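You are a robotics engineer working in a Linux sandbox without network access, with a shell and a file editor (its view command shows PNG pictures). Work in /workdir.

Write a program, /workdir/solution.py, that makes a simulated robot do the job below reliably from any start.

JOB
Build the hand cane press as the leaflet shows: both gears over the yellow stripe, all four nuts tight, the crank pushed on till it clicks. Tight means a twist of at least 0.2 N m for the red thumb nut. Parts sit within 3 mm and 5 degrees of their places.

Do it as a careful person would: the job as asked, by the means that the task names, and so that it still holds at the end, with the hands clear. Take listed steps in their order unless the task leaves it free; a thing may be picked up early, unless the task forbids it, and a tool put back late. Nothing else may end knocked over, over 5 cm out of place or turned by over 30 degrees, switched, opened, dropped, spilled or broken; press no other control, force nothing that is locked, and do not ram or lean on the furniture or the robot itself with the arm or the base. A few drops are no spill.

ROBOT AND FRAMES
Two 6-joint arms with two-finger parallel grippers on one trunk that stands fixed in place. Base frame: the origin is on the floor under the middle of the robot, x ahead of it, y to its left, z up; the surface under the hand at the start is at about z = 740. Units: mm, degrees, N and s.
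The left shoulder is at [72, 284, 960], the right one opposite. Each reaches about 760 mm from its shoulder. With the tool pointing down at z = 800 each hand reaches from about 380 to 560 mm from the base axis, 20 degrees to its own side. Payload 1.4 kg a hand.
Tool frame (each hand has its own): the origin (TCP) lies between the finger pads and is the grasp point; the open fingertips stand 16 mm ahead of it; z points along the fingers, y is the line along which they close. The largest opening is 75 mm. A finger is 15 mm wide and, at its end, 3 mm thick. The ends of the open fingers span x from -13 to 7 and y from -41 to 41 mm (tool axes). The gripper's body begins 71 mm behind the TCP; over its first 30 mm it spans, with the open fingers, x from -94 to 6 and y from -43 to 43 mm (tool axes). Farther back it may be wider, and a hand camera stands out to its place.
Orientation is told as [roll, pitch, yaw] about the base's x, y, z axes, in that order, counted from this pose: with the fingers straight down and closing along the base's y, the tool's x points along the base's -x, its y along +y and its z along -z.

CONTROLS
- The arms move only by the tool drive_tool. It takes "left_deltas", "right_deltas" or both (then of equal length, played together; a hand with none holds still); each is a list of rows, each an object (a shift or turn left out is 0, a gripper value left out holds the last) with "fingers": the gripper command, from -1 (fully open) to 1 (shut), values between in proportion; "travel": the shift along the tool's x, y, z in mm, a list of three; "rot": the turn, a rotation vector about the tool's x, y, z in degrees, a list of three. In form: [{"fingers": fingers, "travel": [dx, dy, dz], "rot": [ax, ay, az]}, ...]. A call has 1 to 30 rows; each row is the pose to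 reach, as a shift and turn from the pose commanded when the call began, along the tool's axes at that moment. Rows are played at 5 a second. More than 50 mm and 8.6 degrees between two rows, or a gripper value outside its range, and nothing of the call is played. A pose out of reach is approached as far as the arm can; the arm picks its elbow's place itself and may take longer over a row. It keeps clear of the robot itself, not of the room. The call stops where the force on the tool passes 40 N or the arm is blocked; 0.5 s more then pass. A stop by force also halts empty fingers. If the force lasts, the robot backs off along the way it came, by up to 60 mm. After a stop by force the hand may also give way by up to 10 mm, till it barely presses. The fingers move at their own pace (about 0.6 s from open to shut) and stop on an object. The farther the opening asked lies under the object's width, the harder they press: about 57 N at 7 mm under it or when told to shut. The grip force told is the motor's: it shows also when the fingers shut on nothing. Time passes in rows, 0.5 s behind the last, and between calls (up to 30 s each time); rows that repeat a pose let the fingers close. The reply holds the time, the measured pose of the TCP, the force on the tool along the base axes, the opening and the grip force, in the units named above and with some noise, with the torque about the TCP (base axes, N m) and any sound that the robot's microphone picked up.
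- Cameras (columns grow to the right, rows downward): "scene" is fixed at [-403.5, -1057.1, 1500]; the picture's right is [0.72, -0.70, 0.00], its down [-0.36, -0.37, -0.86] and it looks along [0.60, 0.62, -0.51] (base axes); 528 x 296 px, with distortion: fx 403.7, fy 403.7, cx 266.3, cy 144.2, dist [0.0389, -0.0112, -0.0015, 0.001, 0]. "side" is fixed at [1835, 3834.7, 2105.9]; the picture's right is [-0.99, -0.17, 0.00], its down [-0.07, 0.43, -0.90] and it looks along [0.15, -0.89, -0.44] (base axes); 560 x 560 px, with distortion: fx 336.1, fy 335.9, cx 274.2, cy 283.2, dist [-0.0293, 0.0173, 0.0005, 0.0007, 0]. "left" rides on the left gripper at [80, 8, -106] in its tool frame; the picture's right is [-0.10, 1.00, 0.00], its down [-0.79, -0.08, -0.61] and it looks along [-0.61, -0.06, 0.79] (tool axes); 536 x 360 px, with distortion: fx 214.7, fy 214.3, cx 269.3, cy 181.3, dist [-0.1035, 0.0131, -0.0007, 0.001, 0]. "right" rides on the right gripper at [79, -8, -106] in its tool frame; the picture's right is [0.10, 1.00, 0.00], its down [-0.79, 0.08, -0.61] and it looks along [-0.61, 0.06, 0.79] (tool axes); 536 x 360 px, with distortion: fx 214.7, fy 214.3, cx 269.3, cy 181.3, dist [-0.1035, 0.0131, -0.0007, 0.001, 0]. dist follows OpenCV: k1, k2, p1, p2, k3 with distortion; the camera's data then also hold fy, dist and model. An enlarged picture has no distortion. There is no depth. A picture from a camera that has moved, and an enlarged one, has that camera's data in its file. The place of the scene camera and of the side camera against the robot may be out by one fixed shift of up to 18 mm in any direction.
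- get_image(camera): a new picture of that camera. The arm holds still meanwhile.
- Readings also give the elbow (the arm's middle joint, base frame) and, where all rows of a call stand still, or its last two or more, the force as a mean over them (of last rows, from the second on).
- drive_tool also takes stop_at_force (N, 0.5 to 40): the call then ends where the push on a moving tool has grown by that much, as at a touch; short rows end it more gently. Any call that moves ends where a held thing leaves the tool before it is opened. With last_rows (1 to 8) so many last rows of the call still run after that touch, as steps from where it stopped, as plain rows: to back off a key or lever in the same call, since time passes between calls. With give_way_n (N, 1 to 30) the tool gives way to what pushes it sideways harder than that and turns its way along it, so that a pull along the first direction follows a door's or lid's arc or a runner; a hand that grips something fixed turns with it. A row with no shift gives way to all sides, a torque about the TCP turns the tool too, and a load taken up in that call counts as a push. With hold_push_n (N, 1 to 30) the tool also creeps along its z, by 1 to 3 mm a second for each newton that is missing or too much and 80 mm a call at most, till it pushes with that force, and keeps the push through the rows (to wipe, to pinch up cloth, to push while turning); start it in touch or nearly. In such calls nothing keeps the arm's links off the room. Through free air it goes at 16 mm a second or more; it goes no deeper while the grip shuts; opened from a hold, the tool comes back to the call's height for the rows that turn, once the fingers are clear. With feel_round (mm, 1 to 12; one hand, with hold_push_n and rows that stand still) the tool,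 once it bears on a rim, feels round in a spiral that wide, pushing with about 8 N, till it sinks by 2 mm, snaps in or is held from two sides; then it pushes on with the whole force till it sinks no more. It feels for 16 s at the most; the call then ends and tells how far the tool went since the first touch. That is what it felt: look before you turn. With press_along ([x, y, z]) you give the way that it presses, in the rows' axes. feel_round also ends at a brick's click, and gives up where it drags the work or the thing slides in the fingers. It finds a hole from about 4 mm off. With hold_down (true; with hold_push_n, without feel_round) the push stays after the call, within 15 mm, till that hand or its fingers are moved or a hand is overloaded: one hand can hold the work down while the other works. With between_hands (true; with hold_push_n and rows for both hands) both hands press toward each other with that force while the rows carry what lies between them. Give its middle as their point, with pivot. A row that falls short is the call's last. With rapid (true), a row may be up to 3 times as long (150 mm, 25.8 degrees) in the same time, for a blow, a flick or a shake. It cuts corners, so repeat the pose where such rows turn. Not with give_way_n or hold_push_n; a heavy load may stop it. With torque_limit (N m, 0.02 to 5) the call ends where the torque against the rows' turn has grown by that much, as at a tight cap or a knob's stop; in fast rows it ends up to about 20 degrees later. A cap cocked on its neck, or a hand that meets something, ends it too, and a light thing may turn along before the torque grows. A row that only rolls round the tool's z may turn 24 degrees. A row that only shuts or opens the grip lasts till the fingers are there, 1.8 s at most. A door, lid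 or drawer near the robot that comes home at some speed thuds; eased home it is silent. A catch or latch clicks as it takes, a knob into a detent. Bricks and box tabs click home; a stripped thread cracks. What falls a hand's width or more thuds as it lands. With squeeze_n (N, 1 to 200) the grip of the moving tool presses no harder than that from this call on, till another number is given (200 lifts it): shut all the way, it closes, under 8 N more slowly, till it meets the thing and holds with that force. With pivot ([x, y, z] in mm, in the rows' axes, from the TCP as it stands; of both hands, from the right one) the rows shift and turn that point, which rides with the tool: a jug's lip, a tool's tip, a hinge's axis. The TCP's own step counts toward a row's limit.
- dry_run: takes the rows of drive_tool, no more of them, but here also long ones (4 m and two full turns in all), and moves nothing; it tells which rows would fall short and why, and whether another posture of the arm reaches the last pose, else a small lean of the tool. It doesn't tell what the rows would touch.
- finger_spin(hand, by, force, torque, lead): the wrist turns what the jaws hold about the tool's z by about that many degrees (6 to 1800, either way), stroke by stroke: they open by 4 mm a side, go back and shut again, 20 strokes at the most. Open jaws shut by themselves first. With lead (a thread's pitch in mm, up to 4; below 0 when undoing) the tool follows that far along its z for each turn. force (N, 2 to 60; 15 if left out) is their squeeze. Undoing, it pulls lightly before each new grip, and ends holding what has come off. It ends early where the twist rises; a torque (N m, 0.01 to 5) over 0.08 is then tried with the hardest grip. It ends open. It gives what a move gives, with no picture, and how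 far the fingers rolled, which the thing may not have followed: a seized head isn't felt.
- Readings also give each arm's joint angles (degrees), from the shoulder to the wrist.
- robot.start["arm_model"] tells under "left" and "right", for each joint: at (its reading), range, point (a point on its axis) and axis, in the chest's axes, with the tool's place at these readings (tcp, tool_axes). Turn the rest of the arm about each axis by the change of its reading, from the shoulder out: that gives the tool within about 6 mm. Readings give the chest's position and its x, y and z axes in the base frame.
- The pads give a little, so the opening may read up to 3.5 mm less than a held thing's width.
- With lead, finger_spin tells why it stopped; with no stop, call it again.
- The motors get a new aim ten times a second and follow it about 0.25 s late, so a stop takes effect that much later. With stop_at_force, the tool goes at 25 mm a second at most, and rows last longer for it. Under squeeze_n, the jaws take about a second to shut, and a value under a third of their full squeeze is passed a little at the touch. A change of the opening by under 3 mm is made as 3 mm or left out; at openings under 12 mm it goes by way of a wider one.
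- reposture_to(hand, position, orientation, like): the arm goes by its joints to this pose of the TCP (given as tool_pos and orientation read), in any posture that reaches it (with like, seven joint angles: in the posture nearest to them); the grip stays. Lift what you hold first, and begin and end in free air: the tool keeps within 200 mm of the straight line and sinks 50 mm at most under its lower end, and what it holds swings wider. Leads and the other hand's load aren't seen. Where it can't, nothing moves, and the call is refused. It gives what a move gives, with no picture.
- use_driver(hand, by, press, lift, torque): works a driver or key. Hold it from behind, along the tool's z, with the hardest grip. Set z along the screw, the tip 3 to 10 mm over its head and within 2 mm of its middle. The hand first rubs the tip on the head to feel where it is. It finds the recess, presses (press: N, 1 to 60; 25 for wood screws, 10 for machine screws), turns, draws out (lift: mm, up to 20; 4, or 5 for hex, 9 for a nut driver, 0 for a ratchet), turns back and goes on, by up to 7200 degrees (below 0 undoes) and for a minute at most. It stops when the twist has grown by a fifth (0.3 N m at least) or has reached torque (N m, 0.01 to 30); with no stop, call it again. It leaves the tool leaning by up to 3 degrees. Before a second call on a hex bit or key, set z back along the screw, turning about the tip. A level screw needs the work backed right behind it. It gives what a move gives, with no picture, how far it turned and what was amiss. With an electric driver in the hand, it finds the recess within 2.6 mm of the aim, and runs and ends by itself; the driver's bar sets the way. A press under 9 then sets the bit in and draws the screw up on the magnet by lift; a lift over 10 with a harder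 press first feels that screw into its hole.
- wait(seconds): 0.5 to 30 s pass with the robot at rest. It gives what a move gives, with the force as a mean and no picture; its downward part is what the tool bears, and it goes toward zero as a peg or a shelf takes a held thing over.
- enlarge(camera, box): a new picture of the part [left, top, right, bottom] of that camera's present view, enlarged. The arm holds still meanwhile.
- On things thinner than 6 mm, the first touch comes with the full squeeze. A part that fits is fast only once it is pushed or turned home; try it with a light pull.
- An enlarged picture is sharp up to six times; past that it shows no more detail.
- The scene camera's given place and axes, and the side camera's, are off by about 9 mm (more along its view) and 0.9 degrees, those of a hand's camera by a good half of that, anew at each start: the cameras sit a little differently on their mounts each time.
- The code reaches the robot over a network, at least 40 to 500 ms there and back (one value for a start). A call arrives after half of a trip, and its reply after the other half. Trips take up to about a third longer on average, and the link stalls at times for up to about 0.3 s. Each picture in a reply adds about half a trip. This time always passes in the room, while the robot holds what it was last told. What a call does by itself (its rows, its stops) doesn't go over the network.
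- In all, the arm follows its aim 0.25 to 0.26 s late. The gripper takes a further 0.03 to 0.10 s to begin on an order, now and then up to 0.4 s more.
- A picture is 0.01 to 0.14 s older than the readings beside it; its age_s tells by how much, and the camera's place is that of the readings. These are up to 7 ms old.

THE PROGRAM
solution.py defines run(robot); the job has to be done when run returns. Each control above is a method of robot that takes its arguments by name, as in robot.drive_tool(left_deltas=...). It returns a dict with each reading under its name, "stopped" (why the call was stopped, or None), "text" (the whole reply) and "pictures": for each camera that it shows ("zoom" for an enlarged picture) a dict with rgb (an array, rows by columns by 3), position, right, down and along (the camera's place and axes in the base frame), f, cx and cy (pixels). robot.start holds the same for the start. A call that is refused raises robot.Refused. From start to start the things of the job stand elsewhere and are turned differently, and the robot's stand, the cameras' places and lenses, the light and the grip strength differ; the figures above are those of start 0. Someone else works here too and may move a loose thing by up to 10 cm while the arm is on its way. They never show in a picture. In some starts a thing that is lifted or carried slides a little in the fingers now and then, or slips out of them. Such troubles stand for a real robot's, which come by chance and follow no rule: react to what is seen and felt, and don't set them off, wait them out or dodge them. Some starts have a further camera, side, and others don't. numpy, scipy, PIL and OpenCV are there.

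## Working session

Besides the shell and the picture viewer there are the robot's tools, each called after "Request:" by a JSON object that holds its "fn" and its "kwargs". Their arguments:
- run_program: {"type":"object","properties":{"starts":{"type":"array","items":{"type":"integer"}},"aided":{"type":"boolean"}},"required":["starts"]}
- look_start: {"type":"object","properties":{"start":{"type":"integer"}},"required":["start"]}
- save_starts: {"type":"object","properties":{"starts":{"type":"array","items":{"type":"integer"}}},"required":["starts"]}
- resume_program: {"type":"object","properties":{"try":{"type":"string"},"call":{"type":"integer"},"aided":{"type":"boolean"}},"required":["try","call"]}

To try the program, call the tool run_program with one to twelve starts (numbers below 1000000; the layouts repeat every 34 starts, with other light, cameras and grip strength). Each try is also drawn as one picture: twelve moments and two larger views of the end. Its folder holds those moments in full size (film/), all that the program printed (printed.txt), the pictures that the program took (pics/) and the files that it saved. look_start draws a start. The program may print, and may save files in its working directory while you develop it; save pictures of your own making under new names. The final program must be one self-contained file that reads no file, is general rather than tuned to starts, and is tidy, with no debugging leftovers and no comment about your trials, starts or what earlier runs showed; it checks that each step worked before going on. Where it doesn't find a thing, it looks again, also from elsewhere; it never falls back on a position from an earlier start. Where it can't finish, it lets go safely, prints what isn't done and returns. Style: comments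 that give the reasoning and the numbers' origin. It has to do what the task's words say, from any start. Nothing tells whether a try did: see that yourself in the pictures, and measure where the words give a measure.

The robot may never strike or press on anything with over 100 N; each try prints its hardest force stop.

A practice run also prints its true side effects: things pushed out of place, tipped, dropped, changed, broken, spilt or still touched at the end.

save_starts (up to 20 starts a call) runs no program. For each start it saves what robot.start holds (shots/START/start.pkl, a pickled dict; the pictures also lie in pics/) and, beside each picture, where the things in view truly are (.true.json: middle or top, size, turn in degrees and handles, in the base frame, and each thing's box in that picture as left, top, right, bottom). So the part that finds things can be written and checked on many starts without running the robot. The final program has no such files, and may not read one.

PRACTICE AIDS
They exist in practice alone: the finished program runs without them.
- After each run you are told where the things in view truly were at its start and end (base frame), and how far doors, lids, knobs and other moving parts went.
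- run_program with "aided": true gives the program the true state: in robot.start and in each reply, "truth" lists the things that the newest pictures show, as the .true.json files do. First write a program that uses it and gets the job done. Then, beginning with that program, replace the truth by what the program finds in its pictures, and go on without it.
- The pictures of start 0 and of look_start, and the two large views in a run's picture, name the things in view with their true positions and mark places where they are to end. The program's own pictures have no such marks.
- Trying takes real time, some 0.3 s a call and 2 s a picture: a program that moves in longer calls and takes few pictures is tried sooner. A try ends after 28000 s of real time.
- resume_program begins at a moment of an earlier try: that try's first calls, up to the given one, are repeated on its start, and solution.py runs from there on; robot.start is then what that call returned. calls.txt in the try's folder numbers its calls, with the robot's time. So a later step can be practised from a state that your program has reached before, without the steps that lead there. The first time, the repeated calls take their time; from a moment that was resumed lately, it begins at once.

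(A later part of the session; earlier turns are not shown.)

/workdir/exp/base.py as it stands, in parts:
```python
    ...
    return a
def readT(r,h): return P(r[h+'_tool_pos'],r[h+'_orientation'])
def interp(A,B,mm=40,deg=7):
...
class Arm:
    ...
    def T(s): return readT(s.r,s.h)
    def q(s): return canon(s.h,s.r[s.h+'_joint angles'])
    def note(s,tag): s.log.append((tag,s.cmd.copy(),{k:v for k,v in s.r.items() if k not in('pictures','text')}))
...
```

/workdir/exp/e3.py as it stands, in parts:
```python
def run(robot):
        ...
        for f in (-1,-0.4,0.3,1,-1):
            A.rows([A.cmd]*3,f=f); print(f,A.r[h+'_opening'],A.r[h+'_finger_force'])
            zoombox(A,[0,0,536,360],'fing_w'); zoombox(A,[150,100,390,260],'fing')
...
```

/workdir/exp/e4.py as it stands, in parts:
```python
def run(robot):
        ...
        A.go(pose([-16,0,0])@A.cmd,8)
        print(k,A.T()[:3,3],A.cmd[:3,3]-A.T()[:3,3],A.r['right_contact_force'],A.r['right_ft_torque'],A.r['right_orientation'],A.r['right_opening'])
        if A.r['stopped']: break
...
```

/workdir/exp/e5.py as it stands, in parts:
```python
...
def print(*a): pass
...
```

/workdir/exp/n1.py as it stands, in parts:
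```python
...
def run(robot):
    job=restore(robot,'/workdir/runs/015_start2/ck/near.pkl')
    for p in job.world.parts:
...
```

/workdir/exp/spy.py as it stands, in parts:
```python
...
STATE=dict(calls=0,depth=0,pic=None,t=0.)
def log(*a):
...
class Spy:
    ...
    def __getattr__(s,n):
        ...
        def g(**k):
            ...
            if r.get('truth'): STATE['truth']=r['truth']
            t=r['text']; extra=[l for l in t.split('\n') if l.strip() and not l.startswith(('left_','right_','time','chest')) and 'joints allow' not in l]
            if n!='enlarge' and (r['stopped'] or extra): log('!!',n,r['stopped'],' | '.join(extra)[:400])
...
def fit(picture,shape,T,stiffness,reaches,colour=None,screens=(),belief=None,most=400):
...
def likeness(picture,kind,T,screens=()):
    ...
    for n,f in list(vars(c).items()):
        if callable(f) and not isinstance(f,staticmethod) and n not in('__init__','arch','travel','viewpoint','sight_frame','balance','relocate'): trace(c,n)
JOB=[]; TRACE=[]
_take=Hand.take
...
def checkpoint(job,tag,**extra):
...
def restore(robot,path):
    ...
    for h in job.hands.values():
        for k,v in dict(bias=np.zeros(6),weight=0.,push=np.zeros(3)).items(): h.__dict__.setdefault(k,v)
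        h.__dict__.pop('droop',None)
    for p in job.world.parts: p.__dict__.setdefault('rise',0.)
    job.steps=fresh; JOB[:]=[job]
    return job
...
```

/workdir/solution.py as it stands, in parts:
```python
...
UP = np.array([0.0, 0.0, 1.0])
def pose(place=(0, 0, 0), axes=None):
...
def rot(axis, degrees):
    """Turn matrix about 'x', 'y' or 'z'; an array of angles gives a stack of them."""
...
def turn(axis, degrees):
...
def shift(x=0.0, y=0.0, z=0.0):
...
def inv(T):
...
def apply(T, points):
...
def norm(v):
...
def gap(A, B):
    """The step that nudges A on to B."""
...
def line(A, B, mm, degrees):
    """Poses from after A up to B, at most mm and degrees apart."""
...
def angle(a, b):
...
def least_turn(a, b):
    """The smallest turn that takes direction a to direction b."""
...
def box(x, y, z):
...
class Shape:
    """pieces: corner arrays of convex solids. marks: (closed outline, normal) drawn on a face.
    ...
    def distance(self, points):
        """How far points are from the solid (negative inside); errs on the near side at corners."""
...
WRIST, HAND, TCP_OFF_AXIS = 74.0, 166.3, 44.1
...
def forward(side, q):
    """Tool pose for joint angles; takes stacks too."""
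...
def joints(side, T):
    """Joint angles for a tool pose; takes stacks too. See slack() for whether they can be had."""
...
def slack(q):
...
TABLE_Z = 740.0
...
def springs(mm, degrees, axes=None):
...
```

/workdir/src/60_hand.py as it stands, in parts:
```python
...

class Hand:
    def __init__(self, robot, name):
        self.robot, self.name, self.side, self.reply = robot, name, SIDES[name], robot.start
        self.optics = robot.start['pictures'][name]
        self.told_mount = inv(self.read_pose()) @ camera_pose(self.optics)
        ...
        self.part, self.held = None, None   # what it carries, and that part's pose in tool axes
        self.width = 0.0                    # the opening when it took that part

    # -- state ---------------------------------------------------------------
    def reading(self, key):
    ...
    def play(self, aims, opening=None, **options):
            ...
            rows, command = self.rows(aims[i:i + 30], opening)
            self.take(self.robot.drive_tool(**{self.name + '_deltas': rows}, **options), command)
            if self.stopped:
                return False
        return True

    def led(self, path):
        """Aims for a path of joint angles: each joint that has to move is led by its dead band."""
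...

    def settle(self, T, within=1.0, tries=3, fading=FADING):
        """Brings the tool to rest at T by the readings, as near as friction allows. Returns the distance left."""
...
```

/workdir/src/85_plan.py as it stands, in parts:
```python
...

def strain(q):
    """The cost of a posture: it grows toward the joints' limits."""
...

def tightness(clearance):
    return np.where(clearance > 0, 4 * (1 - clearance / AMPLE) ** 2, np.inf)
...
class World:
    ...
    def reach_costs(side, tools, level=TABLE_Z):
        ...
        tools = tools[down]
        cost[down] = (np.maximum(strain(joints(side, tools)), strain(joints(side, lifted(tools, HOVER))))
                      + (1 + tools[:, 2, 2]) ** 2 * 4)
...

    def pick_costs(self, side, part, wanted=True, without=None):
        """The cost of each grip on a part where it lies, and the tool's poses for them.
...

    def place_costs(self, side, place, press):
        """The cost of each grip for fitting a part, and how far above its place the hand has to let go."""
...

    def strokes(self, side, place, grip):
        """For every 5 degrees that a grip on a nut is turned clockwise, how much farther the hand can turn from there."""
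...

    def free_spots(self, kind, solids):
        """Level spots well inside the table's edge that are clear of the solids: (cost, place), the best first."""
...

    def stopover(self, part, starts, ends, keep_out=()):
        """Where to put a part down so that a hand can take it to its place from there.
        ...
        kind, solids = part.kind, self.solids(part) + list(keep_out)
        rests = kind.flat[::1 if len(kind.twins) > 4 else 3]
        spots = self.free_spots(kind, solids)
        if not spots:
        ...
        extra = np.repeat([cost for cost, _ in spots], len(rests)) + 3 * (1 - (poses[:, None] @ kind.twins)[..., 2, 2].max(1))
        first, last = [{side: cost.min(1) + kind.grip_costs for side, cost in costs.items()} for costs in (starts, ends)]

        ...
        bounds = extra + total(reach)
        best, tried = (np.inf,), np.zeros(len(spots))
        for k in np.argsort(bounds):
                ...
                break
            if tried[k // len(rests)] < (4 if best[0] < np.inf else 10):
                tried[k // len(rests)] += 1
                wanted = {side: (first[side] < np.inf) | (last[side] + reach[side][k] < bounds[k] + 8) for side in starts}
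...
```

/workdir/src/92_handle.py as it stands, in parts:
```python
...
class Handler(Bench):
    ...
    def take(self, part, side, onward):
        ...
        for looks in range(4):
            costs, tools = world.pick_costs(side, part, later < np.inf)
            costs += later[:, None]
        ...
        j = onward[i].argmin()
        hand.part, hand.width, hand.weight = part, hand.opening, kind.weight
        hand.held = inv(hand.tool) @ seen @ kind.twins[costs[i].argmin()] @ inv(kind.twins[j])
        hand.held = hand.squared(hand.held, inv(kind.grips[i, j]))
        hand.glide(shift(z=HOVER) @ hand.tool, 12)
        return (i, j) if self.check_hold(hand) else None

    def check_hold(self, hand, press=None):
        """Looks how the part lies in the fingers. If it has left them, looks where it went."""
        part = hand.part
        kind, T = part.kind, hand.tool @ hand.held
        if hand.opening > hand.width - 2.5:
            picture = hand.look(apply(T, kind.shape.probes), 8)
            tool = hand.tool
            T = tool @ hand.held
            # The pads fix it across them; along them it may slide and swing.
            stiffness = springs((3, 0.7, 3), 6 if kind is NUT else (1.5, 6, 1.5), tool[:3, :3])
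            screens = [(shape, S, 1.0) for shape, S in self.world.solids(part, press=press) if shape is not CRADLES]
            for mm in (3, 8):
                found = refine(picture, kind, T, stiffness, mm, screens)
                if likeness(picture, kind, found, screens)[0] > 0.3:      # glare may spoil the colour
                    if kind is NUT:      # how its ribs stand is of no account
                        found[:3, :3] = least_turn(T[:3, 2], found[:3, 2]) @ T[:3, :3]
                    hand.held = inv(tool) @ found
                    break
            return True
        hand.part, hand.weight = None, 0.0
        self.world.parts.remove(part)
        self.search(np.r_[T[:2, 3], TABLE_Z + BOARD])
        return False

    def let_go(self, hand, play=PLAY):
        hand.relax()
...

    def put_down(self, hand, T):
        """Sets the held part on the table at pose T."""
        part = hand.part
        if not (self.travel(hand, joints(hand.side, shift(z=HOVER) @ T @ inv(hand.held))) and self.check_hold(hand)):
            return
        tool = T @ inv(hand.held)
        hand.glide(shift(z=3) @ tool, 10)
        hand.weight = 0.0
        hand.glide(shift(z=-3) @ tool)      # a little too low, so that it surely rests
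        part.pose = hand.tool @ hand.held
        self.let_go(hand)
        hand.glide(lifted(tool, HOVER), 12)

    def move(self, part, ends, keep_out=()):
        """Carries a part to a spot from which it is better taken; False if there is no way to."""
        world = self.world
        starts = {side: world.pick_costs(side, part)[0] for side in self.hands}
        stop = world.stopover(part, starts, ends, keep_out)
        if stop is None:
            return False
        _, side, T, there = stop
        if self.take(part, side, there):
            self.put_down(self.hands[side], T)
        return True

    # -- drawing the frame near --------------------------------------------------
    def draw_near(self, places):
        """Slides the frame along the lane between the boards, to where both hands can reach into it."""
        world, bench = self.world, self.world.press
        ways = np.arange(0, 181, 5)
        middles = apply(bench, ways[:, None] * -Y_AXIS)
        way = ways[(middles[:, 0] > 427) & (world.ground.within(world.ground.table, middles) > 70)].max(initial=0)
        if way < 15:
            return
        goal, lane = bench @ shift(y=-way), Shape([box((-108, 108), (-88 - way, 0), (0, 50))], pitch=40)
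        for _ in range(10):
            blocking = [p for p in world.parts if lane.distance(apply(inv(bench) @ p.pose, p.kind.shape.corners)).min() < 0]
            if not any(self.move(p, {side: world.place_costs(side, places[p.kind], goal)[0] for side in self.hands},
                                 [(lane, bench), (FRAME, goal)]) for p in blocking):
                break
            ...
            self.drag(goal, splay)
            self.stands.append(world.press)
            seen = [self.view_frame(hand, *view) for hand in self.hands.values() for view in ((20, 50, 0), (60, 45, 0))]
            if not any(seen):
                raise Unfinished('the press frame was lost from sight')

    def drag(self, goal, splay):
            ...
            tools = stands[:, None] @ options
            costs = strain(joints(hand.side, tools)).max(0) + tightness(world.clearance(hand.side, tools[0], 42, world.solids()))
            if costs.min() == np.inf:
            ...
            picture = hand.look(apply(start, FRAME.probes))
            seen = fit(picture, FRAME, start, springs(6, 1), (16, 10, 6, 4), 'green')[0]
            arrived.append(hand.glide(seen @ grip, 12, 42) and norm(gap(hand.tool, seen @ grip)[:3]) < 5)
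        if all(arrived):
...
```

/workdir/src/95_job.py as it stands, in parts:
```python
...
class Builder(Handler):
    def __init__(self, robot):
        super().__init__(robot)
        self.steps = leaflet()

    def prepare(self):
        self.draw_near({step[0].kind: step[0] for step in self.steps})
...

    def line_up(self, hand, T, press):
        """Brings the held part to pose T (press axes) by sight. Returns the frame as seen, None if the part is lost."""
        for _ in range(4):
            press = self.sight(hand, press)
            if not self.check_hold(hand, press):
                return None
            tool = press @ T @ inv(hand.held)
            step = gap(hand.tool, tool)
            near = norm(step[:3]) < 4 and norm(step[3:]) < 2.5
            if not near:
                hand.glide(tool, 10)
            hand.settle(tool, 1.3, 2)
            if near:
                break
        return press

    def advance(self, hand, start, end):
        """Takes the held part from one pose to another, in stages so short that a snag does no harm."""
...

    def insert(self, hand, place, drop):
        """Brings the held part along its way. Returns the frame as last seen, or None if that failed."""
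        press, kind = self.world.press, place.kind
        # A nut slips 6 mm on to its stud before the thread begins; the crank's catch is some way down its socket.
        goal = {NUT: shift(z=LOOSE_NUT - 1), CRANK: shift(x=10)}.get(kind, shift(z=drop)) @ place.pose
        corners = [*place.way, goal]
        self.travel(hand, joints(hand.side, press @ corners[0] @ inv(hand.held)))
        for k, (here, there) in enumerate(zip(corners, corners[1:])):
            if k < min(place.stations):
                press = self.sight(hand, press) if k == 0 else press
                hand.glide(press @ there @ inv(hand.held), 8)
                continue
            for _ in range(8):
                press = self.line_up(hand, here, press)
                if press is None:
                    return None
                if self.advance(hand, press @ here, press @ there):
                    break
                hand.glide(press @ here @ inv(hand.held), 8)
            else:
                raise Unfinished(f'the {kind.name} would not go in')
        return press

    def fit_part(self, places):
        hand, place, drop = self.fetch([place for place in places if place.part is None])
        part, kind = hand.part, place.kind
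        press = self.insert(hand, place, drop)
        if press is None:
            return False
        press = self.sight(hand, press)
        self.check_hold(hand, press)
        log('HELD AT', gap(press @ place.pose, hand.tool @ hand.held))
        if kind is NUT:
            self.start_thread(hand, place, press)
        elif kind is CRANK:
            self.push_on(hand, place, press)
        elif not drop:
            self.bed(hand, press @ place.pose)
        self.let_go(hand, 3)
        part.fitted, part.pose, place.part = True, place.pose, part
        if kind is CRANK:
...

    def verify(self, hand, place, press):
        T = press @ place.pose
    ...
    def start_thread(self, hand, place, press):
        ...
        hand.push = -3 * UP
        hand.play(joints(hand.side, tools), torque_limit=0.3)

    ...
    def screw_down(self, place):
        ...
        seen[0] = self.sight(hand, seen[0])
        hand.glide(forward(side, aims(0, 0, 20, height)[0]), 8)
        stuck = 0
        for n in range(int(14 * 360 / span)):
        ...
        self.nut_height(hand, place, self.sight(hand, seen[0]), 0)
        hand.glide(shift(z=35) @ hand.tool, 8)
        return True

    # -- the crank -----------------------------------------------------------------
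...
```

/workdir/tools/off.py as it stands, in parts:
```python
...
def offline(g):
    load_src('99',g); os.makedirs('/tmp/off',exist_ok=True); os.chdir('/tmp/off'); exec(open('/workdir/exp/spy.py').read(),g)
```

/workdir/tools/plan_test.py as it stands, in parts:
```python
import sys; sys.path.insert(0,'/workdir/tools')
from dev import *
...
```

```bash
cd /workdir; cat > /tmp/e.py <<'EOF'
import sys; sys.path.insert(0,'/workdir/tools')
from ed import *
# ---- hand
sub('60_hand.py','''class Hand:
''','''class Mishap(Exception):
    """A try has gone wrong, but another may work."""


class Hand:
''')
sub('60_hand.py','''**options), command)
            if self.stopped:
''','''**options), command)
            if self.part and (self.opening < self.width - 2.5 or 'left the tool' in str(self.stopped)):
                self.part.pose, self.width = self.tool @ self.held, self.opening
                raise Mishap(f'the {self.part.kind.name} slipped')
            if self.stopped:
''')
# ---- plan
between('85_plan.py','def strain','def tightness','''def strain(room):
    """The cost of a posture with so many degrees left to the joints' limits."""
    return np.where(room > 4, (np.maximum(14 - room, 0) / 5) ** 2, np.inf)


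''')
sub('85_plan.py','''np.maximum(strain(joints(side, tools)), strain(joints(side, lifted(tools, HOVER))))''','''strain(np.minimum(slack(joints(side, tools)), slack(joints(side, lifted(tools, HOVER)))))''')
sub('92_handle.py','strain(joints(hand.side, tools))','strain(slack(joints(hand.side, tools)))')
between('85_plan.py','    def place_costs','    def strokes','''    def place_costs(self, side, place, press, hand=None):
        """The cost of each grip for fitting a part, and how far above its place the hand has to let go.

        Given a hand that holds it already, only that grip is judged, and by 3 mm and degrees more kindly.
        """
        kind, solids = place.kind, [(FRAME, press)] + [(p.kind.shape, press @ p.pose) for p in self.parts if p.fitted]
        grips, widths, grace = (kind.grips, kind.widths, 0) if hand is None else (inv(hand.held)[None, None], np.array([hand.width]), 3)
        corners = [*place.way, place.pose]
        poses = corners[:1] + [T for a, b in zip(corners, corners[1:]) for T in line(a, b, 5 if place.drop > 10 else 15, 5)]
        cost = np.zeros(grips.shape[:2])
        drop, going = np.full(cost.shape, np.inf), np.ones(cost.shape, bool)
        if kind is CRANK:    # it is pushed on by its hub; the farther the wrist is off the shaft's line, the more it bends
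            going = (norm(grips[..., 1:3, 3]) < 10 + 2 * grace) & (np.abs(grips[..., 0, 1]) < 0.5)
            cost = (norm((grips @ (-TCP_OFF_AXIS, 0, -HAND, 1))[..., 1:3]) / 60) ** 2 + angle(place.pose[:3, 2], UP) / 15
        for T in poses:
            i, j = np.nonzero(going)
            tools, offset = press @ T @ grips[i, j], T[:3, 3] - place.pose[:3, 3]
            here = strain(slack(joints(side, tools)) + grace) + np.where(tools[:, 2, 2] < 0.1 + 0.05 * grace, 0, np.inf)
            ok = here < np.inf
            if ok.any():
                here[ok] += tightness(self.clearance(side, tools[ok], widths[i[ok]] + 7, solids) + 0.5 + grace)
            ok = here < (np.where(norm(offset) < place.drop, 2 + cost[i, j], np.inf) if place.drop > 10 else np.inf)
            going[i, j] = ok
            cost[i[ok], j[ok]], drop[i[ok], j[ok]] = np.maximum(cost[i, j], here)[ok], norm(offset)
        if kind is NUT:      # held nearly upright, it doesn't swivel when it bears on the stud
            cost = cost + 12 * (1 + grips[..., 2, 2])
        return np.where(drop <= place.drop + 0.1 + grace, cost + drop / 15, np.inf), drop

''')
between('85_plan.py','    def free_spots','    def stopover','''    def resting_places(self, kind, solids):
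        """Level spots well inside the table's edge that are clear of the solids.

        Returns for each spot the poses in which a part could rest there, and their costs.
        """
        ground, radius = self.ground, kind.shape.radius
        spots = ground.cells[::5, ::5].reshape(-1, 3).copy()
        spots = spots[(ground.within(ground.table, spots) > radius + 15) & (ground.beyond(spots) < -radius)
                      & (np.abs(ground.on_board(spots)) > min(radius, 55) + 3)]
        spots[:, 2] = ground.height(spots)
        clear = np.min([shape.distance(apply(inv(T), spots + (0, 0, z))) for shape, T in solids for z in (5, 25)], axis=0) - radius
        cost = (np.maximum(55 - clear, 0) / 20) ** 2 + (norm(spots[:, :2] - (400, 0)) / 250) ** 2
        best = []
        for k in np.argsort(cost):
            if (clear[k] > 6 or not best) and len(best) < 18 and all(norm(spots[k] - spots[best]) > 48):
                best.append(k)
        rests = kind.flat[::1 if len(kind.twins) > 4 else 3]
        poses = np.array([[pose(spot - R @ kind.shape.middle * (1, 1, 0) - UP * kind.lowest(R), R) for R in rests] for spot in spots[best]])
        return poses, cost[best, None] + 3 * (1 - (poses[..., None, :, :] @ kind.twins)[..., 2, 2].max(-1))

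''')
between('85_plan.py','''        rests = kind.flat[::1 if len(kind.twins) > 4 else 3]
        spots = self.free''','        first, last =','''        poses, extra = self.resting_places(kind, solids)
        reach = {side: np.vstack([self.reach_costs(side, some[:, None, None] @ kind.grips, some[0, 2, 3] + kind.lowest(some[0, :3, :3])).min(-1)
                                  for some in poses]) for side in starts}
        spots, poses, extra = np.indices(extra.shape)[0].ravel(), poses.reshape(-1, 4, 4), extra.ravel()
''')
sub('85_plan.py','np.zeros(len(spots))','np.zeros(spots[-1] + 1)')
sub('85_plan.py','''            if tried[k // len(rests)] < (4 if best[0] < np.inf else 10):
                tried[k // len(rests)] += 1''','''            if tried[spots[k]] < (4 if best[0] < np.inf else 10):
                tried[spots[k]] += 1''')
# ---- handle
sub('92_handle.py','''        return (i, j) if self.check_hold(hand) else None
''','''        self.check_hold(hand)
        return i, j
''')
between('92_handle.py','    def check_hold','    def let_go','''    def check_hold(self, hand, press=None):
        """Looks how the part lies in the fingers; False if it doesn't show there."""
        part = hand.part
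        picture = hand.look(apply(hand.tool @ hand.held, part.kind.shape.probes), 8)
        kind, tool, T = part.kind, hand.tool, hand.tool @ hand.held
        screens = [(shape, S, 1.0) for shape, S in self.world.solids(part, press=press) if shape is not CRADLES]
        # The pads fix it across them; along them it may slide and swing.
        stiffness = springs((3, 0.7, 3), 6 if kind is NUT else (1.5, 6, 1.5), tool[:3, :3])
        found = refine(picture, kind, T, stiffness, 3, screens)
        score = likeness(picture, kind, found, screens)[0]
        if score < kind.sure - 0.1:
            swung = np.array([tool @ shift(z=z) @ turn('y', a) @ hand.held for a in range(-40, 41, 8) for z in (0, 6, 12)])
            for start in [T] + guesses(picture, kind.shape, kind.colour, swung, 8 / kind.shape.radius, 3, 0.05):
                start = tool @ shift(y=-(inv(tool) @ start @ inv(hand.held))[1, 3]) @ inv(tool) @ start
                other = refine(picture, kind, start, stiffness, 6, screens)
                rival = likeness(picture, kind, other, screens)[0] - 0.06
                if rival > score:
                    score, found = rival, other
        if score > 0.3:      # glare may spoil the colour
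            if kind is NUT:      # how its ribs stand is of no account
                found[:3, :3] = least_turn(T[:3, 2], found[:3, 2]) @ T[:3, :3]
            hand.held = inv(tool) @ found
        return score > 0.3

''')
between('92_handle.py','    def put_down','    def move(','''    def put_down(self, hand, T):
        """Sets the held part on the table at pose T."""
        part = hand.part
        if not self.travel(hand, joints(hand.side, shift(z=HOVER) @ T @ inv(hand.held))):
            raise Mishap('the arm was stopped on its way')
        self.check_hold(hand)
        tool = T @ inv(hand.held)
        hand.glide(shift(z=3) @ tool, 10)
        hand.weight = 0.0
        hand.glide(shift(z=-3) @ tool)      # a little too low, so that it surely rests
        part.pose = shift(z=-self.world.hovering(part.kind, hand.tool @ hand.held)) @ hand.tool @ hand.held
        self.let_go(hand)
        hand.glide(lifted(tool, HOVER), 12)

    def empty_hands(self):
        """After a mishap: puts down what a hand still holds, and looks for what it has lost."""
        world = self.world
        for side, hand in self.hands.items():
            part = hand.part
            if part and (self.check_hold(hand) or hand.opening > 4):
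                poses, costs = world.resting_places(part.kind, world.solids(part))
                poses = (poses[:, :, None] @ part.kind.twins).reshape(-1, 4, 4)
                tools = poses @ inv(hand.held)
                costs = np.repeat(costs, len(part.kind.twins)) + world.reach_costs(side, tools, TABLE_Z - 20)
                best = np.argsort(costs)[:300]
                costs = costs[best] - world.clearance(side, tools[best], hand.opening + 2 * PLAY, world.solids(part))
                if costs.min() == np.inf:
                    raise Unfinished(f'there is nowhere to put the {part.kind.name} down')
                self.put_down(hand, poses[best[costs.argmin()]])
            elif part:
                hand.part, hand.weight = None, 0.0
                world.parts.remove(part)
                self.search(np.r_[part.pose[:2, 3], TABLE_Z + BOARD])

''')
sub('92_handle.py','''    # -- drawing the frame near''','''    def unblock(self, part, ends):
        """Moves away a neighbour that keeps the hands from a part. ends gives a kind's grip costs for fitting."""
        world = self.world
        near = [p for p in world.parts if p is not part and not p.fitted and p.kind not in (SHORT, LONG)
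                and norm(p.middle - part.middle) < p.kind.shape.radius + part.kind.shape.radius + 50]
        near.sort(key=lambda p: min(world.pick_costs(side, part, without=p)[0].min() for side in self.hands))
        room_for_it = (Shape([box((-60, 60), (-60, 60), (-30, 30))], pitch=40), pose(part.middle))
        return any(self.move(p, ends(p.kind), [room_for_it]) for p in near)

    # -- drawing the frame near''')
between('92_handle.py','    def draw_near','        goal, lane','''    def draw_near(self, ends):
        """Slides the frame along the lane between the boards, to where both hands can reach into it."""
        world, bench = self.world, self.stands[0]
        ways = np.arange(0, 181, 5)
        middles = apply(bench, ways[:, None] * -Y_AXIS)
        way = ways[(middles[:, 0] > 427) & (world.ground.within(world.ground.table, middles) > 70)].max(initial=0)
''')
sub('92_handle.py','''self.move(p, {side: world.place_costs(side, places[p.kind], goal)[0] for side in self.hands},
                                 [(lane, bench), (FRAME, goal)]) for p in blocking):''','''self.move(p, ends(p.kind, goal), [(lane, bench), (FRAME, goal)]) for p in blocking):''')
sub('92_handle.py','''            blocking = [p for p in world.parts if lane.distance(apply(inv(bench) @ p.pose, p.kind.shape.corners)).min() < 0]''','''            blocking = [p for p in world.parts if way and not p.fitted
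                        and lane.distance(apply(inv(bench) @ p.pose, p.kind.shape.corners)).min() < 0]''')
sub('92_handle.py','''            self.stands.append(world.press)
            seen = [self.view_frame(hand, *view) for hand in self.hands.values() for view in ((20, 50, 0), (60, 45, 0))]
            if not any(seen):
                raise Unfinished('the press frame was lost from sight')
''','''            self.review_frame()

    def review_frame(self):
        """Finds out where the frame stands after it has moved."""
        self.stands.append(self.world.press)
        if not any([self.view_frame(hand, *view) for hand in self.hands.values() for view in ((20, 50, 0), (60, 45, 0))]):
            raise Unfinished('the press frame was lost from sight')
''')
sub('92_handle.py','''            seen = fit(picture, FRAME, start, springs(6, 1), (16, 10, 6, 4), 'green')[0]
            arrived.append(hand.glide(''','''            seen, score, _ = fit(picture, FRAME, start, springs(6, 1), (16, 10, 6, 4), 'green')
            arrived.append(score > 0.45 and hand.glide(''')
# ---- job
between('95_job.py','    def prepare','    def line_up','''    def end_costs(self, kind, press=None):
        """For each side, what each grip on a kind of part costs for fitting it in any of its open places."""
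        places = [place for step in self.steps for place in step if place.kind is kind and place.part is None]
        return {side: np.min([self.world.place_costs(side, place, self.world.press if press is None else press)[0]
                              for place in places], axis=0) for side in self.hands}

    def fetch(self, places):
        """Gets a part into a hand, in a grip that suits one of the places.

        Returns the hand, that place and how far above it the hand must let go.
        """
        world, kind = self.world, places[0].kind
        plans = {side: np.array([world.place_costs(side, place, world.press) for place in places]) for side in self.hands}
        ends = {side: plan[:, 0].min(0) for side, plan in plans.items()}
        if min(cost.min() for cost in ends.values()) == np.inf:
            raise Unfinished(f'neither hand can reach the place of the {kind.name}')
        for _ in range(10):
            loose = [p for p in world.parts if p.kind is kind and not p.fitted]
            if not loose:
                if not self.note_parts(self.tour()) and not self.note_parts(self.tour(25, 260)):
                    break
                continue
            starts = {(p, side): world.pick_costs(side, p)[0].min(1) + kind.grip_costs for p in loose for side in self.hands}
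            direct = {key: (cost + ends[key[1]].min(1)).min() for key, cost in starts.items()}
            part, side = min(direct, key=direct.get)
            loose.sort(key=lambda p: min(starts[p, side].min() for side in ends))
            if direct[part, side] < np.inf:
                grip = self.take(part, side, ends[side])
                if grip:
                    costs, drops = plans[side][:, :, grip[0], grip[1]].T
                    return self.hands[side], places[costs.argmin()], drops[costs.argmin()]
            elif not any(self.move(p, ends) for p in loose) and not self.unblock(loose[0], self.end_costs):
                world.parts.remove(loose[0])      # it may have been mistaken
                self.search(loose[0].middle)
        raise Unfinished(f'no {kind.name} could be taken up')

    def sight(self, hand, press):
        """Where the frame is seen from here, which is all that counts."""
        world = self.world
        picture = hand.look(apply(press, FRAME.corners), 5)
        if hand.part:
            picture.screens.append((hand.part.kind.shape, hand.tool @ hand.held, 1.5))

        def fitted(T, mm, reaches):
            screens = [(p.kind.shape, T @ p.pose, 1.0) for p in world.parts if p.fitted]
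            return fit(picture, FRAME, T, springs(mm, mm / 6), reaches, 'green', screens, most=700)[:2]

        T, score = fitted(press, 5, (14, 9, 6, 4, 3))
        if score < self.FRAME_MET:
            turned = np.array([press @ turn('z', a) for a in range(-24, 25, 4)])
            for start in guesses(picture, FRAME, 'green', turned, 0.5, 3, 0.04):
                other, rival = fitted(fitted(start, 20, (24, 16, 10))[0], 5, (9, 6, 4, 3))
                if rival > score + 0.04:
                    T, score = other, rival
        moved = gap(world.press, T)
        if score < 0.42 or norm(moved[:2]) > 25 or abs(moved[5]) > 6:
            self.frame_moved = True
            raise Mishap('the frame is not where it was')
        return T

''')
between('95_job.py','    def line_up','    def advance','''    def line_up(self, hand, T, press):
        """Brings the held part to pose T (press axes) by sight. Returns the frame as seen."""
        for _ in range(4):
            press = self.sight(hand, press)
            if not self.check_hold(hand, press) and hand.opening < 4:
                raise Mishap('the fingers are empty')
            tool = press @ T @ inv(hand.held)
            step = gap(hand.tool, tool)
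            near = norm(step[:3]) < 4 and norm(step[3:]) < 2.5
            if not near:
                hand.glide(tool, 10)
            hand.settle(tool, 1.3, 2)
            if near:
                break
        return press

''')
between('95_job.py','    def insert','    def verify','''    def insert(self, hand, place, drop):
        """Brings the held part along its way. Returns the frame as last seen."""
        world, kind = self.world, place.kind
        if not self.travel(hand, joints(hand.side, world.press @ place.way[0] @ inv(hand.held))):
            raise Mishap('the arm was stopped on its way')
        press = self.sight(hand, world.press)
        self.check_hold(hand, press)
        cost, height = world.place_costs(hand.side, place, world.press, hand)
        if cost == np.inf:
            raise Mishap(f'the {kind.name} has slid too far in the fingers')
        # A nut slips 6 mm on to its stud before the thread begins; the crank's catch is some way down its socket.
        goal = {NUT: shift(z=LOOSE_NUT - 1), CRANK: shift(x=10)}.get(kind, shift(z=max(drop, height.item()))) @ place.pose
        corners = [*place.way, goal]
        for k, (here, there) in enumerate(zip(corners, corners[1:])):
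            hand.retreat.append(press @ here @ inv(hand.held))
            if k < min(place.stations):
                hand.glide(press @ there @ inv(hand.held), 8)
                continue
            for _ in range(8):
                press = self.line_up(hand, here, press)
                if self.advance(hand, press @ here, press @ there):
                    break
                hand.glide(press @ here @ inv(hand.held), 8)
            else:
                raise Mishap(f'the {kind.name} would not go in')
        return press

    def fit_part(self, places):
        hand, place, drop = self.fetch([place for place in places if place.part is None])
        part, kind = hand.part, place.kind
        press = self.sight(hand, self.insert(hand, place, drop))
        self.check_hold(hand, press)
        log('HELD AT', gap(press @ place.pose, hand.tool @ hand.held))
        if kind is NUT:
            self.start_thread(hand, place, press)
        elif kind is CRANK:
            self.push_on(hand, place, press)
        elif not drop:
            self.bed(hand, press @ place.pose)
        self.let_go(hand, 3)
        part.fitted, part.pose, place.part = True, place.pose, part
        if kind is CRANK:
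            hand.retreat = [hand.tool @ shift(z=-50)]
        elif kind is NUT:
            hand.retreat = [shift(z=25) @ hand.tool]
        else:
            hand.retreat = [T for T in hand.retreat if T[2, 3] > hand.tool[2, 3] + 20] + [lifted(hand.tool, 20)]
        hand.back_out()
        if kind is NUT:
            return self.screw_down(place)
        self.verify(hand, place, self.sight(hand, press))

    def attempt(self, step, *arguments):
        """Does a step; after a mishap, gets the hands clear and empty and tries again."""
        for _ in range(6):
            try:
                for hand in self.hands.values():
                    hand.back_out()
                self.empty_hands()
                if self.frame_moved:
                    self.review_frame()
                    self.frame_moved = False
                    self.draw_near(self.end_costs)
                return step(*arguments)
            except Mishap as mishap:
                trouble = str(mishap)
                log('MISHAP', trouble)
        raise Unfinished(trouble)

''')
sub('95_job.py','''        self.steps = leaflet()
''','''        self.steps, self.frame_moved = leaflet(), False
''')
sub('60_hand.py','''        self.width = 0.0                    # the opening when it took that part
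''','''        self.width = 0.0                    # the opening when it took that part
        self.retreat = []                   # tool poses that lead out of the press, the last one first
''')
sub('60_hand.py','''    def settle(self''','''    def back_out(self):
        self.push = np.zeros(3)
        if self.retreat:
            corners = [self.tool] + self.retreat[::-1]
            self.play(self.led(np.vstack([self.straight(a, b, 8) for a, b in zip(corners, corners[1:])])))
            self.retreat = []

    def settle(self''')
sub('95_job.py','''        hand.glide(shift(z=35) @ hand.tool, 8)
        return True
''','''        hand.back_out()
''')
sub('95_job.py','''        hand.glide(forward(side, aims(0, 0, 20, height)[0]), 8)
''','''        hand.retreat = [hand.tool]
        hand.glide(forward(side, aims(0, 0, 20, height)[0]), 8)
''')
# ---- spy
p='/workdir/exp/spy.py'; s=open(p).read()
s=s.replace("JOB=[]; TRACE=[]","""def truth():
    T=STATE.get('truth') or []; f=[t for t in T if 'frame' in t['name']]
    if not f: return log('TRUTH none')
    F=pose((*f[0]['centre'][:2],740),rot('z',f[0]['yaw'])); W=JOB[0].world.press
    if F[:3,0]@W[:3,0]<0: F=F@turn('z',180)
    out=[]
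    for t in T:
        c=apply(inv(F),t['centre'])
        if abs(c[0])<150 and abs(c[1])<90 and t is not f[0]: out.append(f"{t['name'].split()[0][:5]}{c.round().astype(int).tolist()}y{(t['yaw']-f[0]['yaw']+90)%180-90:.0f}t{t['tilt']}".replace(' ',''))
    log('TRUTH',f[0]['centre'][:2],f[0]['yaw'],' '.join(out))
JOB=[]; TRACE=[]""")
s=s.replace("dict(bias=np.zeros(6),weight=0.,push=np.zeros(3))","dict(bias=np.zeros(6),weight=0.,push=np.zeros(3),retreat=[])").replace("job.steps=fresh;","job.steps=fresh; job.__dict__.setdefault('frame_moved',False);")
s=s.replace("'balance','relocate')","'balance','relocate','attempt','end_costs')").replace("'joints allow' not in l]","'joints allow' not in l and not l.startswith('stops so far')]")
open(p,'w').write(s)
EOF
python3 /tmp/e.py
cat > exp/r1.py <<'EOF'
@guarded
def run(robot):
    job=Builder(robot); JOB[:]=[job]
    job.get_bearings(); job.survey(); checkpoint(job,'survey')
    job.attempt(job.draw_near,job.end_costs); checkpoint(job,'near')
    failed=set()
    for n,step in enumerate(job.steps):
        for m in range(1 if step[0].kind is CRANK else len(step)):
            if failed & {2,3,4,5} and n in (3,4,5,6,10) or 7 in failed and n==8: continue
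            try: job.attempt(job.fit_part,step)
            except Unfinished as e: log('UNFINISHED',e); failed.add(n)
            except robot.Refused as e: log('REFUSED',traceback.format_exc()); failed.add(n)
            truth(); checkpoint(job,f's{n}_{m}')
    for h in job.hands.values(): h.back_out()
    job.empty_hands()
    job.view_frame(job.hands[-1],60,45,0); truth()
    job.view_frame(job.hands[1],20,50,0); truth()
    print('failed',failed)
EOF
tools/build.sh 99 exp/spy.py exp/r1.py; python3 -m pyflakes solution.py 2>/dev/null | head; python3 tools/plan_test.py 014_start17 2>&1 | tail -3 | cut -c1-300; sed -n '/def screw_down/,/def push_on/p' src/95_job.py | grep -n "retreat\|back_out"
```

```text
== 014_start17 [438.03 -16.05]
brass block [64.  0.] t0.8 goal 1.5 3.8  | at [ 518. -313.  762.] up [ 0. -0.  1.] start inf/inf/inf 1.3/0.0/0.0 stop 18.3 side-1 at[520. 165. 762.] | direct 6.2 side1 drop55 [-0. -5.  8.] tilt50 x[-0.  -0.6 -0.8]
crank       [86.  0.] t1.0 goal 8.1 0.1  | direct 14.6 side-1 drop0 [25.  6. -0.] tilt45 x[ 0.7 -0.  -0.7] spin90
23:        hand.retreat = [hand.tool]
61:        hand.back_out()
```

```bash
cd /workdir; cat > tools/fake.py <<'EOF'
# logic smoke test with a perfect robot and stubbed vision
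import sys; sys.path.insert(0,'/workdir/tools')
from off import *
offline(globals())
Hand.look=_look
def fit(picture,shape,T,*a,**k): return T,0.8,None
def likeness(*a,**k): return 0.8,1.0
def guesses(picture,shape,colour,poses,*a,**k): return [poses[0].copy()]
class Fake:
    start=None; Refused=KeyError; turned=0
    def __init__(s): s.T={}; s.open={'left':75.,'right':75.}; s.t=0; s.rows=0
    def reply(s,stopped=None,text=''):
        r=dict(stopped=stopped,text=text,time=s.t)
        for n,T in s.T.items():
            r.update({n+'_tool_pos':T[:3,3],n+'_orientation':Rotation.from_matrix(T[:3,:3]@TOOL_DOWN).as_euler('xyz',degrees=True),n+'_opening':s.open[n],n+'_contact_force':np.zeros(3),n+'_ft_torque':np.zeros(3),n+'_finger_force':0.,n+'_joint angles':np.zeros(7)})
        return r
    def drive_tool(s,**k):
        stopped=None
        for h in JOB[0].hands.values():
            rows=k.get(h.name+'_deltas')
            if not rows: continue
            assert len(rows)<=30; last=np.eye(4); m=3 if k.get('rapid') else 1
            for r in rows:
                D=pose(r.get('travel',(0,0,0)),from_rotvec(r.get('rot',(0,0,0)))); g=gap(last,D); assert norm(g[:3])<50*m and norm(g[3:])<8.6*m,g; last=D
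                if 'fingers' in r: s.open[h.name]=(1-r['fingers'])*37.5 or WIDTH[0]
            s.T[h.name]=h.command@last; s.t+=len(rows)*.2+.5
            if k.get('torque_limit'):
                s.turned+=1
                if s.turned%16 in(14,15,0): stopped='torque'
        return s.reply(stopped,'heard: click' if np.random.rand()<0.3 and STATE.get('where')=='push_on' else '')
    def enlarge(s,camera,box):
        h=[h for h in JOB[0].hands.values() if h.name==camera][0]; C=s.T[camera]@h.told_mount; r=s.reply()
        r['pictures']={'zoom':dict(rgb=np.zeros((36,54,3),np.uint8),position=C[:3,3],right=C[:3,0],down=C[:3,1],along=C[:3,2],f=10,cx=27,cy=18)}; return r
    def wait(s,seconds): return s.reply()
WIDTH=[25.]
_sq=World.pick_costs
def pc(s,side,part,*a,**k):
    c=_sq(s,side,part,*a,**k); return c
_g=Hand.grip
def g(s,o,**k):
    f=sys._getframe(1).f_locals
    if o==0 and 'kind' in f and 'i' in f: WIDTH[0]=float(f['kind'].widths[f['i']])
    _g(s,o,**k)
Hand.grip=g
F=Fake(); robot=Spy(F)
job=restore(robot,sys.argv[1] if len(sys.argv)>1 else '/workdir/runs/015_start2/ck/near.pkl')
for h in job.hands.values(): F.T[h.name]=h.read_pose()
for p in job.world.parts:
    if p.kind is BRIDGE and len(sys.argv)<2: p.pose=pose((666,p.pose[1,3],755),rot('z',90))
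_s=Builder.sight; N=[0]
def sight(s,hand,press):
    N[0]+=1
    if N[0] in (3,17,40): raise Mishap('test')
    return _s(s,hand,press)
Builder.sight=sight
if hasattr(job,'build'): job.build()
else:
  for n,step in enumerate(job.steps):
    for m in range(1 if step[0].kind is CRANK else len(step)):
        job.attempt(job.fit_part,step); print(n,m,STATE['calls'],round(F.t),round(time.process_time()),end=' | ',flush=True)
EOF
timeout 500 python3 tools/fake.py 2>&1 | tail -12
```

```text
Traceback (most recent call last):
  File "/workdir/tools/fake.py", line 60, in <module>
    job.attempt(job.fit_part,step); print(n,m,STATE['calls'],round(F.t),round(time.process_time()),end=' | ',flush=True)
    ~~~~~~~~~~~^^^^^^^^^^^^^^^^^^^
  File "/workdir/src/95_job.py", line 160, in attempt
    self.empty_hands()
    ~~~~~~~~~~~~~~~~^^
  File "<string>", line 77, in g
  File "/workdir/src/92_handle.py", line 144, in empty_hands
    raise Unfinished(f'there is nowhere to put the {part.kind.name} down')
Unfinished: there is nowhere to put the pan down
```

```bash
cd /workdir; tail -25 /tmp/off/log.txt | cut -c1-170
```

```text
 123     sight left T[440.1  86.7 740. ]
 124     sight -> T[440.1  86.7 740. ]
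 124     check_hold left T[440.1  86.7 740. ]
 125     check_hold -> True
 126     left glide [437.9 130.6 926.8] miss [ 2.5  1.5 -0.6  0.3  0.2 -0.2] F [0. 0. 0.] open 56.00
 126     line_up left T[  0.   0. 180.] T[440.1  86.7 740. ]
 126       sight left T[440.1  86.7 740. ]
 127       sight -> T[440.1  86.7 740. ]
 127       check_hold left T[440.1  86.7 740. ]
 128       check_hold -> True
 130       left settle [437.9 130.6 926.8] miss [ 0.7 -0.3  1.1 -0.1 -0.2  0. ] F [0. 0. 0.] open 56.00
 130     line_up -> T[440.1  86.7 740. ]
 130     advance left T[440.1  86.7 920. ] T[440.1  86.7 843. ]
 131       left glide [438.1 130.7 914. ] miss [ 0.8  0.5 -2.4 -0.   0.8 -0.3] F [0. 0. 0.] open 56.00
 132       left glide [438.3 130.7 901.2] miss [-1.1  1.3 -8.2 -0.1  0.9  0.2] F [0. 0. 0.] open 56.00
 133       left glide [438.6 130.7 888.4] miss [ 0.4  0.6 -2.5 -0.1  0.9 -0.3] F [0. 0. 0.] open 56.00
 134       left glide [438.8 130.7 875.6] miss [ 1.3 -0.1 -5.4 -0.4  0.4  0.3] F [0. 0. 0.] open 56.00
 135       left glide [439.1 130.7 862.8] miss [-0.9 -1.2 -2.6 -0.1  0.9 -0.6] F [0. 0. 0.] open 56.00
 136       left glide [439.3 130.7 850. ] miss [ 1.2 -0.4 -2.8 -0.4  0.4  0.9] F [0. 0. 0.] open 56.00
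 136     advance -> True
 136     line_up left T[  0.   0. 103.] T[440.1  86.7 740. ]
 136 MISHAP test
 137 empty_hands
 137   check_hold left
 138   check_hold -> True
```

```bash
cd /workdir; cat > /tmp/e.py <<'EOF'
import sys; sys.path.insert(0,'/workdir/tools')
from ed import *
sub('85_plan.py','''        spots = spots[(ground.within(ground.table, spots) > radius + 15) & (ground.beyond(spots) < -radius)
                      & (np.abs(ground.on_board(spots)) > min(radius, 55) + 3)]
''','''        spots = spots[(ground.within(ground.table, spots) > min(radius, 45) + 15) & (ground.beyond(spots) < -radius)]
''')
sub('85_plan.py','''(norm(spots[:, :2] - (400, 0)) / 250) ** 2
''','''(norm(spots[:, :2] - (400, 0)) / 250) ** 2
        cost += 25 * (np.abs(ground.on_board(spots)) < min(radius, 55) + 3)      # on a board's edge it would lean
''')
sub('85_plan.py','"""Level spots well','"""Spots well')
sub('92_handle.py','''                poses = (poses[:, :, None] @ part.kind.twins).reshape(-1, 4, 4)
''','''                poses, costs = np.vstack([[part.pose], *poses]), np.r_[0, costs.ravel()]      # or back where it lay
                poses = (poses[:, None] @ part.kind.twins).reshape(-1, 4, 4)
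''')
sub('92_handle.py','self.search(np.r_[part.pose[:2, 3], TABLE_Z + BOARD])','self.search(np.r_[hand.slipped_at[:2], TABLE_Z + BOARD])')
sub('60_hand.py','self.part.pose, self.width = self.tool @ self.held, self.opening','self.slipped_at, self.width = self.tool[:3, 3], self.opening')
sub('60_hand.py','''        self.retreat = []  ''','''        self.slipped_at = None              # where it was when a part last slipped
        self.retreat = []  ''')
sub('92_handle.py','''        hand.part, hand.width, hand.weight = part, hand.opening, kind.weight
''','''        hand.part, hand.width, hand.weight, hand.slipped_at = part, hand.opening, kind.weight, part.middle
''')
EOF
python3 /tmp/e.py; timeout 550 python3 tools/fake.py 2>&1 | tail -12
```

```text
    self.search(loose[0].middle)
    ~~~~~~~~~~~^^^^^^^^^^^^^^^^^
  File "<string>", line 77, in g
  File "/workdir/src/92_handle.py", line 46, in search
    if picture is not None and self.note_parts([picture]):
                               ~~~~~~~~~~~~~~~^^^^^^^^^^^
  File "<string>", line 77, in g
  File "/workdir/src/90_bench.py", line 183, in note_parts
    found = find_parts(pictures, world.ground, world.press, known)
  File "<string>", line 61, in g
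  File "<string>", line 26, in flush_pic
AttributeError: 'Picture' object has no attribute 'fits'
```

```bash
cd /workdir; grep -E "fetch|move|unblock|take|MISHAP|put_down|search" /tmp/off/log.txt | tail -22 | cut -c1-170
```

```text
1329     left grip 42 -> 42.00 0.0 moved [ 0.  0.  0. -0.  0.  0.]
1334     left grip 0 -> 26.00 0.0 moved [0. 0. 0. 0. 0. 0.]
1337     left grip 42 -> 42.00 0.0 moved [-0. -0.  0. -0.  0. -0.]
1342     left grip 0 -> 26.00 0.0 moved [0. 0. 0. 0. 0. 0.]
1346     left grip 42 -> 42.00 0.0 moved [-0.  0. -0.  0.  0.  0.]
1351     left grip 0 -> 26.00 0.0 moved [0. 0. 0. 0. 0. 0.]
1355     left grip 42 -> 42.00 0.0 moved [ 0.  0.  0. -0. -0.  0.]
1358     left grip 0 -> 26.00 0.0 moved [0. 0. 0. 0. 0. 0.]
1361     left grip 42 -> 42.00 0.0 moved [-0.  0. -0. -0.  0. -0.]
1362     left grip 42 -> 42.00 0.0 moved [0. 0. 0. 0. 0. 0.]
1365   fetch (feed plate>[  0.  -59.2  99.4])
1365     take feed plate@[446.4 313.6 759.7] 1 .
1371       left grip 0 -> 31.00 0.0 moved [ 0.  0. -0. -0. -0. -0.]
1373     take -> (45,1)
1373   fetch -> (left,feed plate>[  0.  -59.2  99.4],0.00)
1388     left grip 39.00 -> 39.00 0.0 moved [ 0. -0.  0. -0. -0. -0.]
1391   fetch .
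1391     move crank@[ 666.  -253.3  760.7] .
1391     move -> False
1391     unblock crank@[ 666.  -253.3  760.7] .
1391     unblock -> False
1391     search [ 666.  -253.3  760.7]
```

```bash
cd /workdir; cat > /tmp/t.py <<'EOF'
import sys; sys.path.insert(0,'/workdir/tools')
from off import *
offline(globals())
job=restore(None,'/workdir/runs/015_start2/ck/near.pkl'); W=job.world
p=[p for p in W.parts if p.kind is CRANK][0]; print(p.pose.round(2), W.ground.beyond(apply(p.pose,np.array([(0,0,0),(30,0,-73)]))), [b.round().tolist() for b in W.ground.boards])
W.parts=[p]
for s in (1,-1):
    tools=p.pose@CRANK.grips
    r=W.reach_costs(s,tools); c=W.pick_costs(s,p)[0]; print(s,(r<np.inf).sum(),r.min(),(c<np.inf).sum(),c.min())
    for i in np.argsort(r[:,0])[:6]:
        if r[i,0]<np.inf:
            pts=hand_points(tools[i],[CRANK.widths[i]+10])[0]
            print(i,r[i,0].round(1),CRANK.grips[i,0][:3,3].round(),tools[i,0][:3,2].round(2),'table',(pts[:,2]-W.ground.height(pts)).min().round(1),'leaflet',(25+.35*(pts[:,2]-740)-W.ground.beyond(pts)).min().round(1))
EOF
python3 /tmp/t.py; python3 - <<'EOF'
import sys; sys.path.insert(0,'/workdir/tools')
from truth import load
for s in range(34):
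    for t in load(s):
        if 'crank' in t['name']: print(s,t['centre'],t['size'],t['yaw'],t['tilt'],end=' | ')
EOF
```

```text
[[  -0.1   -0.    -1.   632.9]
 [  -1.    -0.     0.1 -221.3]
 [  -0.     1.    -0.   760.8]
 [   0.     0.     0.     1. ]] [-82.5 -11.8] [[[445.0, 185.0], [756.0, 248.0], [706.0, 492.0], [396.0, 429.0]], [[393.0, -298.0], [715.0, -298.0], [715.0, -43.0], [393.0, -43.0]]]
1 0 inf 0 inf
-1 47 0.07282929310763482 2 2.176055674487558
220 0.1 [18.  5.  3.] [ 0.5 -0.  -0.9] table -6.2 leaflet 93.6
207 0.1 [15.  3.  2.] [ 0.5 -0.  -0.9] table -7.9 leaflet 91.8
246 0.1 [19.  8.  4.] [ 0.5 -0.  -0.9] table -3.6 leaflet 96.1
245 0.1 [19.  8.  4.] [ 0.5 -0.  -0.9] table -3.6 leaflet 96.1
221 0.1 [16.  5.  3.] [ 0.5 -0.3 -0.8] table -6.8 leaflet 93.2
247 0.1 [17.  8.  4.] [ 0.5 -0.3 -0.8] table -4.3 leaflet 95.6
```

```bash
cd /workdir; cat > /tmp/e.py <<'EOF'
import sys; sys.path.insert(0,'/workdir/tools')
from ed import *
between('85_plan.py','    def pick_costs','    def place_costs','''    def pick_costs(self, side, part, later=None, without=None):
        """The cost of each grip on a part where it lies, and the tool's poses for them.

        later: what each grip will cost afterward. Unless a good one fits square, the fingers may
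        also close askew; the part then rights itself between the pads.
        """
        kind, wanted = part.kind, True if later is None else later < np.inf
        tools = part.pose @ kind.grips
        cost = self.table_costs(side, kind, tools, self.solids(part, without), wanted)
        if later is not None and (cost.min(1) + later).min() <= later.min() + 12:
            return cost, tools
        wanted = wanted & (cost.min(1) == np.inf)
        costs = [cost] + [self.table_costs(side, kind, tools @ skew, self.solids(without), wanted) + 6 + norm(gap(np.eye(4), skew)) / 3
                          for skew in SKEWS[1:]]
        return np.min(costs, axis=0), tools @ SKEWS[np.argmin(costs, axis=0)]

''')
sub('85_plan.py','''

def strain''','''# Turns of the tool about the middle of the pads; one that lowers a finger may go with drawing back by 3 mm.
SKEWS = np.array([shift(z=7 - back) @ turn(axis, a) @ shift(z=-7) for axis, a, back in
                  [('z', 0, 0), ('z', 15, 0), ('z', -15, 0), *itertools.product('x', (12, -12, 24, -24), (0, 3))]])


def strain''')
sub('92_handle.py','world.pick_costs(side, part, later < np.inf)','world.pick_costs(side, part, later)')
between('92_handle.py','    def move(','        _, side, T, there','''    def move(self, part, ends, keep_out=(), worth=np.inf):
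        """Carries a part to a spot from which it is better taken; False if there is no way to that costs less than worth."""
        starts = {side: self.world.pick_costs(side, part)[0] for side in self.hands}
        stop = self.world.stopover(part, starts, ends, keep_out)
        if stop is None or stop[0] > worth:
            return False
''')
between('95_job.py','            starts = {(p, side)','''        raise Unfinished(f'no {kind''','''            later = {side: ends[side].min(1) + kind.grip_costs for side in ends}
            direct = {(p, side): (world.pick_costs(side, p, later[side])[0].min(1) + later[side]).min() for p in loose for side in ends}
            part, side = min(direct, key=direct.get)
            # A second grip after a stop on the way is better than one poor grip.
            if direct[part, side] > 15 and any(self.move(p, ends, worth=direct[part, side] - 2) for p in loose):
                continue
            if direct[part, side] < np.inf:
                grip = self.take(part, side, ends[side])
                if grip:
                    costs, drops = plans[side][:, :, grip[0], grip[1]].T
                    return self.hands[side], places[costs.argmin()], drops[costs.argmin()]
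            elif not any(self.unblock(p, self.end_costs) for p in loose):
                world.parts.remove(part)      # it may have been mistaken
                self.search(part.middle)
''')
EOF
python3 /tmp/e.py; sed -i 's/^Hand.look=_look/def look2(s,*a,**k):\n    p=_look(s,*a,**k); p.fits={}; p.n=0; return p\nHand.look=look2/' tools/fake.py;  timeout 550 python3 tools/fake.py 2>&1 | tail -12;  grep -E " (fetch|move|unblock|take|MISHAP|put_down|search)" /tmp/off/log.txt | tail -12 | cut -c1-170
```

```text
0 0 192 91 4 | 1 0 233 132 4 | 2 0 290 195 6 | 2 1 347 261 7 | 3 0 404 328 9 | 4 0 487 419 11 | 4 1 542 481 12 | 5 0 607 553 13 | 6 0 656 598 14 | 6 1 683 620 14 | 7 0 719 658 14 | 7 1 752 692 14 | 8 0 880 861 16 | 8 1 1136 1204 17 | 8 2 1262 1379 18 | 8 3 1390 1559 19 | 9 0 1416 1591 19 | 10 0 1469 1653 21 | 1416       take crank@[ 666.  -253.3  760.7] -1 .
1423         right grip 0 -> 25.00 0.0 moved [ 0.  0. -0.  0.  0. -0.]
1425       take -> (198,0)
1425       put_down right T[ 439.2 -152.1  748. ]
1431           right grip 37.00 -> 37.00 0.0 moved [ 0.  0.  0. -0. -0. -0.]
1432       put_down -> None
1432     move -> True
1432     take crank@[ 455.5 -126.5  777.2] -1 .
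1438       right grip 0 -> 25.00 0.0 moved [-0.  0.  0.  0. -0.  0.]
1440     take -> (135,0)
1440   fetch -> (right,crank>[ 86.    0.  126.5],0.00)
1466     right grip 33.00 -> 33.00 0.0 moved [ 0. -0. -0.  0.  0. -0.]
```

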